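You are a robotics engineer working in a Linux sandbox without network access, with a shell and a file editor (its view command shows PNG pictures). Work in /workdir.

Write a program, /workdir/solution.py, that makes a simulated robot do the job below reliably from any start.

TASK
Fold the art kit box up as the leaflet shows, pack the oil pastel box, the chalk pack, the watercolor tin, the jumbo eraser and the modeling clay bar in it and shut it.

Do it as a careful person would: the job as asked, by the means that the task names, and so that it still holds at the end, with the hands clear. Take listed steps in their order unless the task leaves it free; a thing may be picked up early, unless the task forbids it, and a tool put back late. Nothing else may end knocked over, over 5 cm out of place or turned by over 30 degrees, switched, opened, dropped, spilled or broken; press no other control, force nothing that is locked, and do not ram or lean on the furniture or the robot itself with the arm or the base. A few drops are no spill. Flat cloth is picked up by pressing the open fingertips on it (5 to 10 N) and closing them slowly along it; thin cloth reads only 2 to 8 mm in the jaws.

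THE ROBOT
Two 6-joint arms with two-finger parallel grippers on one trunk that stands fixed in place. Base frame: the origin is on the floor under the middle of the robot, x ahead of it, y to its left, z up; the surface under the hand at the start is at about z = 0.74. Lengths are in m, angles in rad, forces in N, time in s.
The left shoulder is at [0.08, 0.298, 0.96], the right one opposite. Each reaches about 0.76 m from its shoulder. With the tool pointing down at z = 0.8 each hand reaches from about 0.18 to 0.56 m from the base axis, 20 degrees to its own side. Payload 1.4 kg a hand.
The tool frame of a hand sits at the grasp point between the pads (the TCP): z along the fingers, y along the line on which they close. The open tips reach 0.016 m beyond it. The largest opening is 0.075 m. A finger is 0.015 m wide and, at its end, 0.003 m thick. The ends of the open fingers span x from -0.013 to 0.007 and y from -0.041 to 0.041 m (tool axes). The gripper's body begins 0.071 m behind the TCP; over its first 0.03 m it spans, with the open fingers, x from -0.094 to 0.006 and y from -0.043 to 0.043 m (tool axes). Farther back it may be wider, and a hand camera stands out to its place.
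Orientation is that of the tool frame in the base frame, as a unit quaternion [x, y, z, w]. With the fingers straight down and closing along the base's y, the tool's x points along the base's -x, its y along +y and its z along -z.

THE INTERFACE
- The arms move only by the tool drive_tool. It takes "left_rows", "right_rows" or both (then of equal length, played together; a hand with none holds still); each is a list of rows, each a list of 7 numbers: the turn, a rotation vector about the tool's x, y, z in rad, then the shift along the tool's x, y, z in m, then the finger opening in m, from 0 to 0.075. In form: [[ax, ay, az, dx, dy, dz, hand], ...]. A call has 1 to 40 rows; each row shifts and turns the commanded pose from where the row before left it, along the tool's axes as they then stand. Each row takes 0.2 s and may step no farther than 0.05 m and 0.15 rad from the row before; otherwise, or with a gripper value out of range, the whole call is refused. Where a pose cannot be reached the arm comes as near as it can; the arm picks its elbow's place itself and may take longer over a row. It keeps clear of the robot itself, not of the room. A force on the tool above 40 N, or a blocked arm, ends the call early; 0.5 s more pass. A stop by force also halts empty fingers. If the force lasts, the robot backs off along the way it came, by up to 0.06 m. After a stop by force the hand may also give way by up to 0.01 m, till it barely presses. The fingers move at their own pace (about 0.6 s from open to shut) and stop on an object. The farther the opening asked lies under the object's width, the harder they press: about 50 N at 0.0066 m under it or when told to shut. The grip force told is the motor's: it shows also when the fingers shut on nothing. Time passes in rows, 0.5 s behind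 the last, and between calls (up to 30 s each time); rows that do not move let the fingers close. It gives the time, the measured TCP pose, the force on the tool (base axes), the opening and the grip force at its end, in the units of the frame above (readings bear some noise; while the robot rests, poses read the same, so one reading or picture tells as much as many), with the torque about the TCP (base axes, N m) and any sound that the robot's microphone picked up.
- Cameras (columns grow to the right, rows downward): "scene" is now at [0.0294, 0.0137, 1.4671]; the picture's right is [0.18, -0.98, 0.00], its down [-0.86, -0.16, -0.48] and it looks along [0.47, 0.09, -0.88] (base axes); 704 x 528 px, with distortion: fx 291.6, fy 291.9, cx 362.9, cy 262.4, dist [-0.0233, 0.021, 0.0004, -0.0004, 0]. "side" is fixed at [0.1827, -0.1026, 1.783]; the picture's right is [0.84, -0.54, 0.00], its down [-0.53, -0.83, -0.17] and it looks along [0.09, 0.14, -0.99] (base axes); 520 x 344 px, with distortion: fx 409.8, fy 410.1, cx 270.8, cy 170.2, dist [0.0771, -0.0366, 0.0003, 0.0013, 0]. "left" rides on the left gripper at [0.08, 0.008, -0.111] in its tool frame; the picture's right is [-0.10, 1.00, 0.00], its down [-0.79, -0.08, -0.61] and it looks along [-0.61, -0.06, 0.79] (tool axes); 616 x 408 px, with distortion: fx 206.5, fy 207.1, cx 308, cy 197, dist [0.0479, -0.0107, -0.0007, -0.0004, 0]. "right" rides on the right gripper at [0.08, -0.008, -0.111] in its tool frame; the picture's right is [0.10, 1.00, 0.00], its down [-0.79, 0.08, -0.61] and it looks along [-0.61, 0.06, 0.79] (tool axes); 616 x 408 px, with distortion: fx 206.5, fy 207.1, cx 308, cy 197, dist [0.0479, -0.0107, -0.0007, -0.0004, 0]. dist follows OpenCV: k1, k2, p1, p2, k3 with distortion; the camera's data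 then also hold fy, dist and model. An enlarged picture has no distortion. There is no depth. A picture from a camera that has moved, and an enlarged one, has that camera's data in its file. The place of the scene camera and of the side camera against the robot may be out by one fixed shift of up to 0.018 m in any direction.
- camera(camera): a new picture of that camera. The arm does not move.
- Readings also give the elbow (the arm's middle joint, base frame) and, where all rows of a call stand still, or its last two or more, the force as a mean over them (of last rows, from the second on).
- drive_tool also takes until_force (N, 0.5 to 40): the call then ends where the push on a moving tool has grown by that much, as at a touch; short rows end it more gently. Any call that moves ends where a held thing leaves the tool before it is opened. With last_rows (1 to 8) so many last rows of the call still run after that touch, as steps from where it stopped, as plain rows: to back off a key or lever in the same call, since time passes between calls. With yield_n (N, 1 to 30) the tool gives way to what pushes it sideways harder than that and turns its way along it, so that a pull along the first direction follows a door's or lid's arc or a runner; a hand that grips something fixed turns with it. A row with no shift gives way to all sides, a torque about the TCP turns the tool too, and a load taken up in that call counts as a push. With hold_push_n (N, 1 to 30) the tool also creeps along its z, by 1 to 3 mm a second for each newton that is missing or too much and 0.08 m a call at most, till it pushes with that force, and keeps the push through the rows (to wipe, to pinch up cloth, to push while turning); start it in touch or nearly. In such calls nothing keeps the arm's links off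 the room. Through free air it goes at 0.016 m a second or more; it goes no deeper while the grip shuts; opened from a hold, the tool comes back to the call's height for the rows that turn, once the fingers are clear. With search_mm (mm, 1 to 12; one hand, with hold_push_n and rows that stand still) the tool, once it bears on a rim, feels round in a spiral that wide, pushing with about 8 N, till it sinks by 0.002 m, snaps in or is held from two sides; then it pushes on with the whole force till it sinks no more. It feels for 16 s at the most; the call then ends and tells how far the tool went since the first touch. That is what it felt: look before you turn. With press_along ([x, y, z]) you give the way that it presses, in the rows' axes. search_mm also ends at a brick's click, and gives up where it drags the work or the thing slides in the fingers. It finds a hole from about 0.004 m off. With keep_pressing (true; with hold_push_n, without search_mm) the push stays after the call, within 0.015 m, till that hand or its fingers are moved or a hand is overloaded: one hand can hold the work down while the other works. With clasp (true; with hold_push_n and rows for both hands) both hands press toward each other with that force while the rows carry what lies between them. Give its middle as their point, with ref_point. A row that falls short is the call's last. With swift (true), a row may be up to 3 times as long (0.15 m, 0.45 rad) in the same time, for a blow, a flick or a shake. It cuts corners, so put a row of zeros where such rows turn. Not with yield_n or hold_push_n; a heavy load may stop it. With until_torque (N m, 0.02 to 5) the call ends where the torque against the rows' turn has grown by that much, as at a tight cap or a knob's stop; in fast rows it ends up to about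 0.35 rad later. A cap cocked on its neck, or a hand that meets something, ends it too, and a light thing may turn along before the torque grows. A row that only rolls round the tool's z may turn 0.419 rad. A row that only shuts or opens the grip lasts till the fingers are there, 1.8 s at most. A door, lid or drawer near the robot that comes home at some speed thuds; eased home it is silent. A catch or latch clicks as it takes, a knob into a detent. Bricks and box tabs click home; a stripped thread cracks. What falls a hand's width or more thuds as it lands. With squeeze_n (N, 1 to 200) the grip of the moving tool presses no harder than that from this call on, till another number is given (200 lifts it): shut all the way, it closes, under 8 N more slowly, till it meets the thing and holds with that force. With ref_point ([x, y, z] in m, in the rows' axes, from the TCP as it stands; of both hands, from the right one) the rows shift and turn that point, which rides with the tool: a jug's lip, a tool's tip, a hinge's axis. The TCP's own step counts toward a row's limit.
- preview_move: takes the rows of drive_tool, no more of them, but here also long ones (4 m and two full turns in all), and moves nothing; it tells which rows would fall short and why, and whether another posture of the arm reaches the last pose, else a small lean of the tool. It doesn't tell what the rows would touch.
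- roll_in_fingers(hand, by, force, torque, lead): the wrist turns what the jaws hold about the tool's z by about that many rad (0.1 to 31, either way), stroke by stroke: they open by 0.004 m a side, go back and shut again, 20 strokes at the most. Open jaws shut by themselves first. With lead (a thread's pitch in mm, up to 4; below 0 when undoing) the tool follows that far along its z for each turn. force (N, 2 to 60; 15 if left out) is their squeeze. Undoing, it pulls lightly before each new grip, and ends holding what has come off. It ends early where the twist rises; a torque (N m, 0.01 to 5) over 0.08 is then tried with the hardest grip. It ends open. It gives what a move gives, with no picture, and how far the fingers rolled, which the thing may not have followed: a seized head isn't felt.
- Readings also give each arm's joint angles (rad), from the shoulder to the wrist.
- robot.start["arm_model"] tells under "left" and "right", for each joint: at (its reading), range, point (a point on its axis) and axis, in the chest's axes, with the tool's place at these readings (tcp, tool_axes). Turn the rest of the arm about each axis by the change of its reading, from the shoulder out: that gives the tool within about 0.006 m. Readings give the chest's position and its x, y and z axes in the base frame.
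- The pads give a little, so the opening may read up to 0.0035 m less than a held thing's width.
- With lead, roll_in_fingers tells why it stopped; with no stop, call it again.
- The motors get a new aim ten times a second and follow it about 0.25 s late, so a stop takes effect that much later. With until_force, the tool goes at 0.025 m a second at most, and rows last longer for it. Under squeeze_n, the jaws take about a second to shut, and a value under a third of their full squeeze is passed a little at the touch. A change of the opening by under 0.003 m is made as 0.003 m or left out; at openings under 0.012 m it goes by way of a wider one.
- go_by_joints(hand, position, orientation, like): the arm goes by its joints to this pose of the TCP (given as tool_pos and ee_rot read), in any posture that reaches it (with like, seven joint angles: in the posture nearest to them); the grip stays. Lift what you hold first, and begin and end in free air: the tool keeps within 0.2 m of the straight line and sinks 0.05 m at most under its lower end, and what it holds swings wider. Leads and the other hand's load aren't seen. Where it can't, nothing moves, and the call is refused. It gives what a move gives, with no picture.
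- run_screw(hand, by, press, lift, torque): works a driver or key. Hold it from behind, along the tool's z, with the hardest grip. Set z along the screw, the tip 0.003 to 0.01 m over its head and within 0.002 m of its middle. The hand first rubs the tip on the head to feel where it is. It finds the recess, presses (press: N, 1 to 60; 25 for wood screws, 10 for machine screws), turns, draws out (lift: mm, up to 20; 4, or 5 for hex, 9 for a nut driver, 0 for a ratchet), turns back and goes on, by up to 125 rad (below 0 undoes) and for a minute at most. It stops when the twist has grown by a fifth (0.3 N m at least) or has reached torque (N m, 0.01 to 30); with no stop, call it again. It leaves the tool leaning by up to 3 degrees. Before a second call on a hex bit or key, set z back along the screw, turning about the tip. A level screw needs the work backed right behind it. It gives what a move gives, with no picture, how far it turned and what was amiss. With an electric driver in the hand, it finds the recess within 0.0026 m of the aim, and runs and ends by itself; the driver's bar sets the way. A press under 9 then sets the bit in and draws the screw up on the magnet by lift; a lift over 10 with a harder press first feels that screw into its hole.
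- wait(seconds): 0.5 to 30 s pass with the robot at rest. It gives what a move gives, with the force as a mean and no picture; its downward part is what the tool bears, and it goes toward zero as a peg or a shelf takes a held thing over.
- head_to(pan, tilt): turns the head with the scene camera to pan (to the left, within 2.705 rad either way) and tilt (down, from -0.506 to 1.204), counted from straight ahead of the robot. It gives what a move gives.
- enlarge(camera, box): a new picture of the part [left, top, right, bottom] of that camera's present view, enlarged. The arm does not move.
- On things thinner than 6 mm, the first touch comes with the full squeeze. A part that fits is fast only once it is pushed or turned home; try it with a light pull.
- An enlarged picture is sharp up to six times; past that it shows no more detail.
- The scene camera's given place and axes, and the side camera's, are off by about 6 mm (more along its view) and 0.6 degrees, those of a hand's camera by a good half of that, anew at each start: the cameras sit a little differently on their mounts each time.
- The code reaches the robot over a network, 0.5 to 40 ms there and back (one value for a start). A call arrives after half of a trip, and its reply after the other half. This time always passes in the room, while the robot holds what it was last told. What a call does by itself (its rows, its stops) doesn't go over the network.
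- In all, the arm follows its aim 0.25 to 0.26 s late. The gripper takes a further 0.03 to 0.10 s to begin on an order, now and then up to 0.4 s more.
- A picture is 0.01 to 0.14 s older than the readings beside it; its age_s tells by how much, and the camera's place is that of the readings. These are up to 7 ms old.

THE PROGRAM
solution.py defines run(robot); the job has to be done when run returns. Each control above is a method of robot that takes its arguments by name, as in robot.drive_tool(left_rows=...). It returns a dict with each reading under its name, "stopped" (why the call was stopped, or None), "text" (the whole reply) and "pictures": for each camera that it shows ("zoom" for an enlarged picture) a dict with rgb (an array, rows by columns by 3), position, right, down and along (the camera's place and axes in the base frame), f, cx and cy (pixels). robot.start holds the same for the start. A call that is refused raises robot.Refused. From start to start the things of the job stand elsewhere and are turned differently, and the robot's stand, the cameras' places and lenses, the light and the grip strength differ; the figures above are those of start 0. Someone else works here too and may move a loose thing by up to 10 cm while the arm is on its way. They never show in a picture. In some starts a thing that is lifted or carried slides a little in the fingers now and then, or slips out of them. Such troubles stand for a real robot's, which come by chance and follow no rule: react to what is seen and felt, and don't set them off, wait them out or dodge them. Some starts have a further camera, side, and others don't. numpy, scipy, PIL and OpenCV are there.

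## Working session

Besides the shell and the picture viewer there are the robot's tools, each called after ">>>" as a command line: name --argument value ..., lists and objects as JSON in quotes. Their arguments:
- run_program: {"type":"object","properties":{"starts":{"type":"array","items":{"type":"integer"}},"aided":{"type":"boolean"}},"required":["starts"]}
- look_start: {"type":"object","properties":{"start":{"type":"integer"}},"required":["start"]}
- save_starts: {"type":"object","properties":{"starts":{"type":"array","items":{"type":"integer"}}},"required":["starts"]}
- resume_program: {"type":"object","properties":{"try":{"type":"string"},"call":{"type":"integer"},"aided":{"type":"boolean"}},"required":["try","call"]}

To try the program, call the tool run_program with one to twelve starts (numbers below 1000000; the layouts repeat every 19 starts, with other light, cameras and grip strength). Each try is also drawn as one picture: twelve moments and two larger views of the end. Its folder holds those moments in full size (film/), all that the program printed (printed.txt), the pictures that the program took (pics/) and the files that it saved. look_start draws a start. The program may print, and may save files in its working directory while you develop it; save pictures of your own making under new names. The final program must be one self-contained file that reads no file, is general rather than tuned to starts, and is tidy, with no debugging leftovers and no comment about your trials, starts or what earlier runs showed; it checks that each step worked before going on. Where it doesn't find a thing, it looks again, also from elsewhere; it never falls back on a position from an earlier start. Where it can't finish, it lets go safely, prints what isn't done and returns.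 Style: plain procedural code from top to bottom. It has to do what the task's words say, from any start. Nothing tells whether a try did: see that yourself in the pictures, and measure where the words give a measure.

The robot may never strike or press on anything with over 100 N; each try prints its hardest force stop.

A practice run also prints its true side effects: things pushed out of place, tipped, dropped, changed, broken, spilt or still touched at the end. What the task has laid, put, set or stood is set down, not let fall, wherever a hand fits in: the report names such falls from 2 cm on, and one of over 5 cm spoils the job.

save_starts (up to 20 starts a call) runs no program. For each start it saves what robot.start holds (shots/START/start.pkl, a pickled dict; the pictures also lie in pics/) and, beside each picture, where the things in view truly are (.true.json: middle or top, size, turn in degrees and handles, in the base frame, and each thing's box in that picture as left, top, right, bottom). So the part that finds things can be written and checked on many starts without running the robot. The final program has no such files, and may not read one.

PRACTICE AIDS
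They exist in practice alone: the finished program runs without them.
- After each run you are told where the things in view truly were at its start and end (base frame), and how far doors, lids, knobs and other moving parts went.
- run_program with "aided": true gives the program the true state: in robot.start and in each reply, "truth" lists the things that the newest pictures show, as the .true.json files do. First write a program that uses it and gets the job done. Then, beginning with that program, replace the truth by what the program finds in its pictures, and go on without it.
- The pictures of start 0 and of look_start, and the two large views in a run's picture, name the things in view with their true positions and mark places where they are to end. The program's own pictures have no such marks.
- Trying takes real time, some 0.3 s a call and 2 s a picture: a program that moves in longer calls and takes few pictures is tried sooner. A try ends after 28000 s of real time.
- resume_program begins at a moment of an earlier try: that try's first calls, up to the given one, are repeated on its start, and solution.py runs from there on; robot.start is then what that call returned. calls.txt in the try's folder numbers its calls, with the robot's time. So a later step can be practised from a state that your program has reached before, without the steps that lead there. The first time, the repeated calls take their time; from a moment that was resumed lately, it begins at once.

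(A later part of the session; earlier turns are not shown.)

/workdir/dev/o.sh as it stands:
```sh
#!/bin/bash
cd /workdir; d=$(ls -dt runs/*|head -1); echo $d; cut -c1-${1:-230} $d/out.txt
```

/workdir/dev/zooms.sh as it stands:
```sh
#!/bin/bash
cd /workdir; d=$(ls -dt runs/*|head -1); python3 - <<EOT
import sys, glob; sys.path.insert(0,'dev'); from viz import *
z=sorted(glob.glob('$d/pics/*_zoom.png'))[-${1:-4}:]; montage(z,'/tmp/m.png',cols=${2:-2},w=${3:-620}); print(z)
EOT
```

```bash
cd /workdir; dev/o.sh ; dev/zooms.sh 2
```

```text
runs/076_start9
plan 1.02 right [7 -334 12] [[-0.97, 0.21, -0.14], [0.16, 0.07, -0.98]] [  0. -20.   3.] [[-0.91, 0.0, -0.41], [0.41, 0.0, -0.91]] 0.107
7 push |l [-2 -23 8] e[-2 -3 5] F[0 -2 -16] w0 |r [-1 -366 1] e[-1 -4 5] F[0 5 -5] w75 |box [0 0 1] -9 0 far=90 near=90 far_front=90 near_front=90 far_back=82 near_back=83 front=90 top=82 inner=98
8 fold |l [-2 -23 8] e[-2 -3 5] F[0 -2 -16] w0 |r [-3 -335 106] e[-3 3 -0] F[0 4 -1] w75 |box [0 0 1] -9 0 back=12 lid=13 flap=2
9 fold |l [-3 -23 8] e[-3 -3 5] F[0 -2 -16] w0 |r [-6 -276 174] e[-6 16 -3] F[0 1 -0] w74 |box [0 0 1] -9 0 back=0
11 off |l [-1 -19 14] e[-1 1 1] F[1 -1 -2] w0 |r [-3 -351 91] e[-3 3 -2] F[0 -1 1] w74 |box [0 0 2] -9 0 flap=1
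plan 1.02 right [7 -334 12] [[-0.97, 0.21, -0.14], [0.16, 0.07, -0.98]] [  0. -20.   3.] [[-0.91, 0.0, -0.41], [0.41, 0.0, -0.91]] 0.107
15 push |l [-1 -24 8] e[-1 -4 5] F[0 -2 -17] w0 |r [1 -366 1] e[1 -4 5] F[0 4 -4] w75 |box [0 0 1] -9 0 lid=2
16 fold |l [-1 -24 8] e[-1 -4 5] F[0 -2 -17] w0 |r [-1 -330 102] e[-1 9 -4] F[-0 3 1] w75 |box [0 0 1] -9 0 back=7 lid=22
17 fold |l [-1 -24 8] e[-1 -4 5] F[0 -2 -17] w0 |r [-1 -281 169] e[-1 12 -8] F[-0 2 3] w75 |box [0 0 1] -9 0 back=17 flap=2
19 off |l [-2 -17 8] e[-2 3 -5] F[-1 0 2] w0 |r [-3 -353 89] e[-3 1 -4] F[0 -0 2] w74 |box [0 0 1] -9 0 back=0 flap=1
20 set |l [-2 -17 8] e[-2 3 -5] F[-1 0 2] w0 |r [-3 -353 89] e[-3 1 -4] F[0 -0 2] w74 |box [0 0 1] -9 0 
plan 1.02 right [7 -334 12] [[-0.97, 0.21, -0.14], [0.16, 0.07, -0.98]] [  0. -20.   3.] [[-0.91, 0.0, -0.41], [0.41, 0.0, -0.91]] 0.107
24 push |l [-2 -25 8] e[-2 -5 5] F[-0 -1 -16] w0 |r [3 -369 1] e[3 -8 5] F[0 5 -3] w75 |box [0 0 1] -9 0 lid=2
25 fold |l [-2 -25 8] e[-2 -5 5] F[0 -2 -17] w0 |r [-1 -281 171] e[-1 11 -6] F[-0 2 1] w75 |box [-0 1 1] -9 0 back=17 flap=2
26 dwell |l [-2 -25 8] e[-2 -5 5] F[0 -1 -16] w0 |r [-2 -281 172] e[-2 12 -5] F[-0 2 1] w75 |box [0 0 1] -9 0 
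28 off |l [-2 -19 7] e[-2 1 -6] F[-1 1 3] w0 |r [-3 -353 89] e[-3 1 -4] F[0 0 2] w74 |box [-0 1 1] -9 0 back=2
29 set |l [-2 -19 7] e[-2 1 -6] F[-1 1 3] w0 |r [-3 -353 89] e[-3 1 -4] F[0 0 2] w74 |box [-0 1 1] -9 0 
plan 1.01 right [7 -334 12] [[-0.97, 0.21, -0.14], [0.16, 0.07, -0.98]] [  0. -20.   3.] [[-0.91, 0.0, -0.41], [0.41, 0.0, -0.91]] 0.107
33 push |l [-2 -25 8] e[-2 -5 5] F[-0 -1 -16] w0 |r [0 -368 1] e[0 -7 5] F[0 5 -4] w75 |box [0 0 1] -9 0 back=0 flap=1
34 fold |l [-2 -25 8] e[-2 -5 5] F[-0 -1 -16] w0 |r [-3 -279 171] e[-3 13 -6] F[-0 1 2] w75 |box [0 0 1] -9 0 back=18
35 dwell |l [-2 -26 8] e[-2 -6 5] F[-0 -1 -15] w0 |r [-3 -278 173] e[-3 14 -4] F[-0 1 0] w75 |box [0 0 1] -9 0 
37 off |l [-3 -17 10] e[-3 3 -3] F[-0 -0 1] w0 |r [-4 -352 90] e[-4 2 -4] F[0 -0 2] w74 |box [0 0 1] -9 0 back=3
38 set |l [-3 -17 10] e[-3 3 -3] F[-0 -0 1] w0 |r [-4 -352 90] e[-4 2 -4] F[0 -0 2] w74 |box [0 0 1] -9 0 
plan 1.72 right [-1 -339 37] [[-0.98, 0.0, -0.21], [0.21, 0.1, -0.97]] [ 0. 10.  3.] [[-0.31, 0.91, -0.26], [0.64, 0.0, -0.77]] 0.036
41 push |l [-2 7 9] e[-2 -3 6] F[1 -1 -17] w0 |r [-1 -363 1] e[-1 -0 -1] F[-0 2 3] w75 |box [1 0 1] -9 0 
42 fold |l [-2 8 9] e[-2 -2 6] F[1 -1 -18] w0 |box [1 0 1] -9 0 far=89 back=2
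43 dwell |l [-2 8 9] e[-2 -2 6] F[1 -1 -18] w0 |box [1 -1 1] -9 0 
45 off |l [-2 14 8] e[-2 4 -5] F[-0 -0 -1] w0 |box [2 0 1] -9 0 
46 set |l [-2 14 8] e[-2 4 -5] F[-0 -0 -1] w0 |box [2 0 1] -9 0 
box 0.397 -0.121 -9 far=89 near=90 far_front=90 near_front=90 far_back=82 near_back=83 front=90 top=82 inner=97 back=2 lid=18 flap=1
['runs/076_start9/pics/421_zoom.png', 'runs/076_start9/pics/423_zoom.png']
```

```bash
cd /workdir && wc -l src/*.py && cat src/b_box.py src/c_move.py
```

```text
  162 src/a_arm.py
   67 src/b_box.py
  268 src/c_move.py
  236 src/e_fold.py
    5 src/x1.py
    5 src/x2.py
   32 src/x3.py
   36 src/x4.py
    8 src/x5.py
   85 src/z_dev.py
  904 total

# ---------------------------------------------------------------- the box
# Box frame: origin under the middle of the floor, u along the front wall and away from the robot,
# v toward the front wall, z up. Lengths in this frame are in mm.

CARD = 3.0
SIDE_U, FRONT_V, EAR_V, WALL = 111.2, 91.6, 88.2, 53.1


def mirrored(half):
    return half + [(-u, v) for u, v in half[::-1]]


def blank():
    """Panels of the flat blank: name -> (parent, point on the crease, way out from it, outline)."""
    panels = {
        'floor': (None, (0, 0), U, mirrored([(111.2, -91.6), (111.2, 91.6)])),
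        'front': ('floor', (0, 91.6), V, mirrored([(112, 91.6), (112, 144.7)])),
        'top': ('front', (0, 144.7), V, mirrored([(108.5, 144.7), (108.5, 151.1)])),
        'inner': ('top', (0, 151.1), V, mirrored([(108.3, 151.1), (105.5, 201.3), (78, 201.3), (76.5, 204.3),
                                                  (45.5, 204.3), (44, 201.3)])),
        'back': ('floor', (0, -91.6), -V, mirrored([(111, -144.8), (111, -91.6)])),
        'lid': ('back', (0, -144.8), -V, mirrored([(107, -317.5), (107, -144.8)])),
        'flap': ('lid', (0, -317.5), -V, mirrored([(90.3, -361.7), (102, -317.5)]))}
    for side, s in (('far', 1), ('near', -1)):
        wall = [(111.2, -88.2), (163.8, -88.2), (163.8, 88.2), (111.2, 88.2)]
        wing = [(107, -310), (151.5, -293), (151.5, -200), (139, -177), (127, -161), (117, -154), (107, -151)]
        ear = [(114.5, 88.2), (162.3, 88.2), (162.3, 127), (152, 147.5), (114.5, 147.5)]
        panels[side] = ('floor', (s * 111.2, 0), s * U, [(s * u, v) for u, v in wall])
        panels[side + ' wing'] = ('lid', (s * 107, 0), s * U, [(s * u, v) for u, v in wing])
        for end, e in (('front', 1), ('back', -1)):
            panels[f'{side} {end}'] = (side, (0, e * 88.2), e * V, [(s * u, e * v) for u, v in ear])
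    return panels


PANELS = blank()


def panel_frames(angles):
    """For crease angles in degrees: where each panel has gone from the flat blank, in the box frame."""
    frames = {}
    for name, (parent, point, out, _) in PANELS.items():
        R = Rotation.from_rotvec(np.radians(angles.get(name, 0)) * np.cross(out, Z)).as_matrix()
        hinge = np.array([*point, CARD / 2])
        frames[name] = frames[parent] @ pose(R, hinge - R @ hinge) if parent else np.eye(4)
    return frames


def inside(outline, points):
    a = np.array(outline, float)
    b = np.roll(a, -1, 0)
    u, v = points[..., :1], points[..., 1:2]
    spans = (a[:, 1] > v) != (b[:, 1] > v)
    cut = a[:, 0] + (v - a[:, 1]) * (b[:, 0] - a[:, 0]) / (b[:, 1] - a[:, 1] + 1e-9)
    return (spans & (u < cut)).sum(-1) % 2 == 1


def panel_points(name, step=8):
    a = np.array(PANELS[name][3], float)
    grid = np.mgrid[a[:, 0].min() + 1:a[:, 0].max():step, a[:, 1].min() + 1:a[:, 1].max():step].reshape(2, -1).T
    rim = [np.linspace(p, q, int(np.linalg.norm(q - p) / step) + 2) for p, q in zip(a, np.roll(a, -1, 0))]
    flat = np.concatenate([grid[inside(a, grid)], *rim])
    return np.c_[flat, np.full(len(flat), CARD / 2)]


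PANEL_POINTS = {name: panel_points(name) for name in PANELS}


# ---------------------------------------------------------------- moving
# A stop on a hand's way is a dict: the tool's true pose T, the opening w, and the force f that
# the tool point `at` is to exert there. The soft joints are told so much beyond it as that takes.

class Trouble(Exception):
    """A step did not go as it should."""


S = {}      # what is known: the robot, its last readings and commands, the box, the calibration


def stop(point, R, w=0, force=(0, 0, 0), finger=0, other=(0, 0, 0)):
    """The fingertip at a point (box frame); finger: +1 or -1 for the pad of one finger, 0 for the middle.
    `other` is the force that the other finger exerts."""
    at = TIP + finger * w / 2000 * V
    T = pose(R, np.asarray(point, float) / 1000 - R @ at)
    load = np.array([np.add(force, other), np.cross(-finger * w / 1000 * R[:, 1], other)])
    return dict(T=S['box'] @ T, w=w / 1000, f=(load @ S['box'][:3, :3].T).ravel(), at=at)


def stacked(path):
    return {k: np.array([p[k] for p in path]) for k in ('T', 'w', 'f', 'at')}


def joint_error(hand, q):
    """By how much the joints truly stand beyond their readings."""
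    return S['offset'][hand] + S['sag'][hand] * weight_torques(hand, q)


def joints_told(hand, p):
    q = joints_for(hand, p['T'])
    return q - joint_error(hand, q) + push_torques(hand, q, p['at'], p['f']) * (1 / STIFFNESS + FLEX)


def read_pose(hand):
    r = S['reading']
    return pose(Rotation.from_quat(r[hand + '_ee_rot']).as_matrix(), r[hand + '_tool_pos'])


def true_pose(hand):
    """Where the tool truly is, by the readings, the calibration and the load on the joints."""
    q = joints_for(hand, read_pose(hand))
    load = (joints_for(hand, S['told'][hand]) - q - LAG * S['slip'][hand]) * STIFFNESS
    return tool_at(hand, q + joint_error(hand, q) - FLEX * load)


def in_box(points):
    return carry(np.linalg.inv(S['box']), points) * 1000


def in_room(points):
    return carry(S['box'], np.asarray(points, float) / 1000)


def fingertip(hand):
    return in_box(carry(true_pose(hand), S['aim'][hand]['at']))


def start_from_reading(hand):
    S['told'][hand] = read_pose(hand)
    S['slip'][hand] = np.zeros(6)
    w = S['aim'][hand]['w'] if hand in S['aim'] else min(S['reading'][hand + '_gripper_width'], 0.075)
    S['aim'][hand] = dict(T=true_pose(hand), w=w, f=np.zeros(6), at=TIP)


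def call(name, **arguments):
    reply = getattr(S['robot'], name)(**arguments)
    if 'left_tool_pos' in reply:
        S['reading'] = reply
    return reply


def distance(A, B):
    return np.linalg.norm(A[:3, 3] - B[:3, 3]), Rotation.from_matrix(A[:3, :3].T @ B[:3, :3]).magnitude()


def between(A, B, t):
    spin = Rotation.from_matrix(A[:3, :3].T @ B[:3, :3]).as_rotvec()
    return pose(A[:3, :3] @ Rotation.from_rotvec(t * spin).as_matrix(), A[:3, 3] + t * (B[:3, 3] - A[:3, 3]))


def blend(a, b, t):
    p = {k: a[k] + (b[k] - a[k]) * t for k in ('w', 'f', 'at')}
    p['T'] = between(a['T'], b['T'], t)
    p['T'][:3, 3] += (1 - t) * carry(a['T'], a['at']) + t * carry(b['T'], b['at']) - carry(p['T'], p['at'])
    return p


def rows_for(poses, openings, start):
    steps = np.linalg.inv(np.array([start] + poses[:-1])) @ np.array(poses)
    spins = Rotation.from_matrix(steps[:, :3, :3]).as_rotvec()
    return np.c_[spins, steps[:, :3, 3], np.clip(openings, 0, 0.075)].tolist()


def play(states, holding, options):
    """Drive through these states (hand -> told pose, aim, friction) in rows of the allowed size."""
    rows, before = [], S['told']
    for state in states:
        splits = int(max(max(np.array(distance(before[h], state[h][0])) / [0.0495, 0.149]) for h in state)) + 1
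        rows += [{h: (between(before[h], told, k / splits), aim, slip) for h, (told, aim, slip) in state.items()}
                 for k in range(1, splits + 1)]
        before = {h: state[h][0] for h in state}
    for first in range(0, len(rows), 40):
        part = rows[first:first + 40]
        arguments = {h + '_rows': rows_for([row[h][0] for row in part], [row[h][1]['w'] for row in part],
                                           S['told'][h]) for h in part[0]}
        answer = S['robot'].preview_move(**arguments)['text']
        if 'fall short' in answer:
            raise Trouble('no way for the arms: ' + answer[:200])
        stopped = call('drive_tool', **arguments, **options)['stopped']
        done = re.search(r'row (\d+)', stopped or '')
        done = min(int(done[1]), len(part)) if done else len(part)
        for h in part[0]:
            S['told'][h], S['aim'][h], S['slip'][h] = part[done - 1][h]
        if stopped:
            idle = {h: (S['told'][h], S['aim'][h], S['slip'][h]) for h in HANDS}
            for h in HANDS:
                start_from_reading(h)
            if holding or 'left the tool' not in stopped:
                raise Trouble(stopped)
            return play([idle | row for row in rows[first + done:]] or [idle], holding, options)


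def go(paths, step=30, rest=0, holding=False, **options):
    """Play the hands' paths (hand -> list of stops) together, so many mm a row at most."""
    aim, slip = ({h: S[k][h] for h in paths} for k in ('aim', 'slip'))
    states = []
    for i in range(max(len(path) for path in paths.values())):
        begin, end = dict(aim), {h: path[min(i, len(path) - 1)] for h, path in paths.items()}
        parts = max(np.ceil(max(np.array([*distance(begin[h]['T'], end[h]['T']),
                                          np.linalg.norm(begin[h]['f'] - end[h]['f'])])
                                / [step / 1000, 0.125, 3])) for h in paths)
        for t in np.arange(1, max(parts, 1) + 1) / max(parts, 1):
            states.append({})
            for h in paths:
                p = blend(begin[h], end[h], t)
                moved = joints_for(h, p['T']) - joints_for(h, aim[h]['T'])
                aim[h], slip[h] = p, np.clip(slip[h] + moved / 0.002, -1, 1)
                q = joints_told(h, p) + LAG * slip[h]
                if min(margin(q), margin(joints_for(h, p['T']))) < 0.005:
                    raise Trouble(f'the {h} hand cannot reach')
                states[-1][h] = tool_at(h, q), p, slip[h]
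    play(states + states[-1:] * rest, holding, options)


def move(hand, *path, **options):
    go({hand: path}, **options)


def raised(p, mm, w=None):
    """The same stop, higher and with no push."""
    return dict(p, T=pose(np.eye(3), mm / 1000 * Z) @ p['T'], f=np.zeros(6), w=p['w'] if w is None else w / 1000)


def parked(hand, w=0):
    s = 1 if hand == 'left' else -1
    R = axes(swing(10, -Z, heading(s * 35)), -heading(s * 35))
    return dict(T=pose(R, [0.28, s * 0.46, 0.90]), w=w / 1000, f=np.zeros(6), at=TIP)


def aloft(hand, p, height):
    """The stop raised to this height at least, as near to that as the joints allow."""
    p = raised(p, 1000 * max(height - carry(p['T'], TIP)[2], 0))
    q = np.clip(joints_for(hand, p['T']), LOW + [0.1, 0.1, 0.5, 0.1, 0.1, 0.05], HIGH - [0.1, 0.1, 0.1, 0.1, 0.1, 0.05])
    return dict(p, T=tool_at(hand, q))


def flight(hand, start, goal, height, count):
    """Up to a safe height, across by the joints, and down to the goal."""
    up, over = aloft(hand, start, height), aloft(hand, goal, height)
    q = np.linspace(joints_for(hand, up['T']), joints_for(hand, over['T']), count + 1)[1:]
    return [up] + [aloft(hand, dict(over, T=T), height) for T in tool_at(hand, q)] + [goal]


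def least_gap(starts, paths):
    """Least room between the arms while they play these paths together."""
    count, c = max(len(path) for path in paths.values()), {}
    for h in HANDS:
        path = [starts[h]] + paths.get(h, [])
        p = stacked(path + path[-1:] * (count + 1 - len(path)))
        q = joints_told(h, p)
        c[h] = balls(h, np.linspace(q[:-1], q[1:], 4)[1:], np.maximum(p['w'][:-1], p['w'][1:]))
    apart = np.linalg.norm(c['left'][..., None, :] - c['right'][..., None, :, :], axis=-1)
    return (apart - RADII - RADII[:, None]).min() + 0.008


def travel(goals, height=0.86):
    """Take hands (hand -> stop) through free air: together if there is room, else one after the other."""
    orders = [[goals]]
    for h in goals:
        mine, others = {h: goals[h]}, {k: goals[k] for k in goals if k != h}
        orders += [[mine, others], [{h: parked(h)}, others, mine]]
    rated = []
    for order in orders:
        now, legs, gap = dict(S['aim']), [], 1
        for leg in filter(None, order):
            turns = max(np.abs(joints_for(h, now[h]['T']) - joints_for(h, leg[h]['T'])).max() for h in leg)
            legs.append({h: flight(h, now[h], leg[h], height, int(turns / 0.1) + 1) for h in leg})
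            gap = min(gap, least_gap(now, legs[-1]))
            now.update(leg)
        rated.append((min(gap, 0.02) - 0.001 * len(legs), legs))
    for paths in max(rated, key=lambda way: way[0])[1]:
        go(paths, step=45)


# ---------------------------------------------------------------- choosing postures

def box_cloud(*states, leave=('floor',)):
    """The panels that stand off the table, in each of these sets of crease angles, for distance queries."""
    points = [carry(frame, PANEL_POINTS[name]) for angles in states
              for name, frame in panel_frames(angles).items() if name not in leave]
    points = np.concatenate(points)
    return cKDTree(in_room(np.r_[points[points[:, 2] > 8], [[0, 0, 2000]]]))


def room_along(hand, path):
    """Least joint margin and gap to the stand on a path, and the arm's balls as it is and as it is told."""
    p = stacked(path)
    q = np.array([joints_for(hand, p['T']), joints_told(hand, p)])
    c = balls(hand, q, p['w'])
    return margin(q).min(), trunk_gap(c).min(), c


def holds(hand, spots, force, cloud):
    """Ways to press the shut fingers on one of these spots (u, v, z, cost), the best first."""
    tilts = [-Z] + [swing(t, -Z, heading(a)) for t in (8, 16, 24, 32, 40) for a in range(0, 360, 30)]
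    R = np.array([axes(z, heading(a)) for z in tilts for a in range(0, 360, 20)])
    R, spot = np.tile(R, (len(spots), 1, 1)), np.repeat(np.array(spots, float), len(R), 0)
    p = dict(T=S['box'] @ pose(R, spot[:, :3] / 1000 - R @ TIP), f=np.r_[S['box'][:3, :3] @ force, 0, 0, 0], at=TIP)
    q = np.array([joints_for(hand, p['T']), joints_told(hand, p)])
    room = margin(q).min(0)
    beyond = np.linalg.norm(np.diff(tool_at(hand, q)[..., :3, 3], axis=0)[0], axis=1)
    cost = spot[:, 3] + 10 * beyond + 5 * np.maximum(0.25 - room, 0)
    good = np.flatnonzero((room > 0.1) & (beyond < 0.1))
    good = good[np.argsort(cost[good])]
    c = balls(hand, q[:, good], 0)
    over_table = (c[0, :, :, 2] - RADII)[:, BALLS[:, 3] != 14].min(1) - S['box'][2, 3]
    off_box = (cloud.query(c[0], distance_upper_bound=0.1)[0] - RADII).min(1)
    free = (trunk_gap(c).min(0) > 0.02) & (over_table > 0.015) & (off_box > 0.012)
    return dict(R=R[good[free]], spot=spot[good[free], :3], cost=cost[good[free]], balls=c[:, free])


def choose(ways, spots, force, cloud):
    """Of these ways (cost, hand, stops) the best one, with a hold of the other hand that keeps clear."""
    rated = []
    for cost, hand, tag in ways:
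        room, gap, c = room_along(hand, tag['near'] + tag['push'][-1:] + tag['fold'] + tag.get('seat', [])[-1:] + tag['leave'][-1:])
        if room > 0.03 and gap > 0.008:
            rated.append((cost + 10 * max(0.15 - room, 0) + 100 * max(0.02 - gap, 0), hand, c, tag))
    best, options = (np.inf,), {}
    for cost, hand, c, tag in sorted(rated, key=lambda way: way[0])[:40]:
        if hand not in options:
            options[hand] = holds(OTHER[hand], spots, force, cloud)
        hold = options[hand]
        for first in range(0, min(len(hold['cost']), 3000), 300):
            part = slice(first, first + 300)
            if cost + hold['cost'][first] > best[0]:
                break
            gap = np.minimum(arm_gap(hold['balls'][0, part], c[0]), arm_gap(hold['balls'][1, part], c[1]))
            total = cost + hold['cost'][part] + 100 * np.maximum(0.022 - gap, 0) + 1e3 * (gap < 0.01)
            k = total.argmin()
            if total[k] < best[0]:
                best = (total[k], hand, tag, hold['spot'][first + k], hold['R'][first + k], gap[k])
    if best[0] > 1e3:
        raise Trouble('no posture found')
    return best
```

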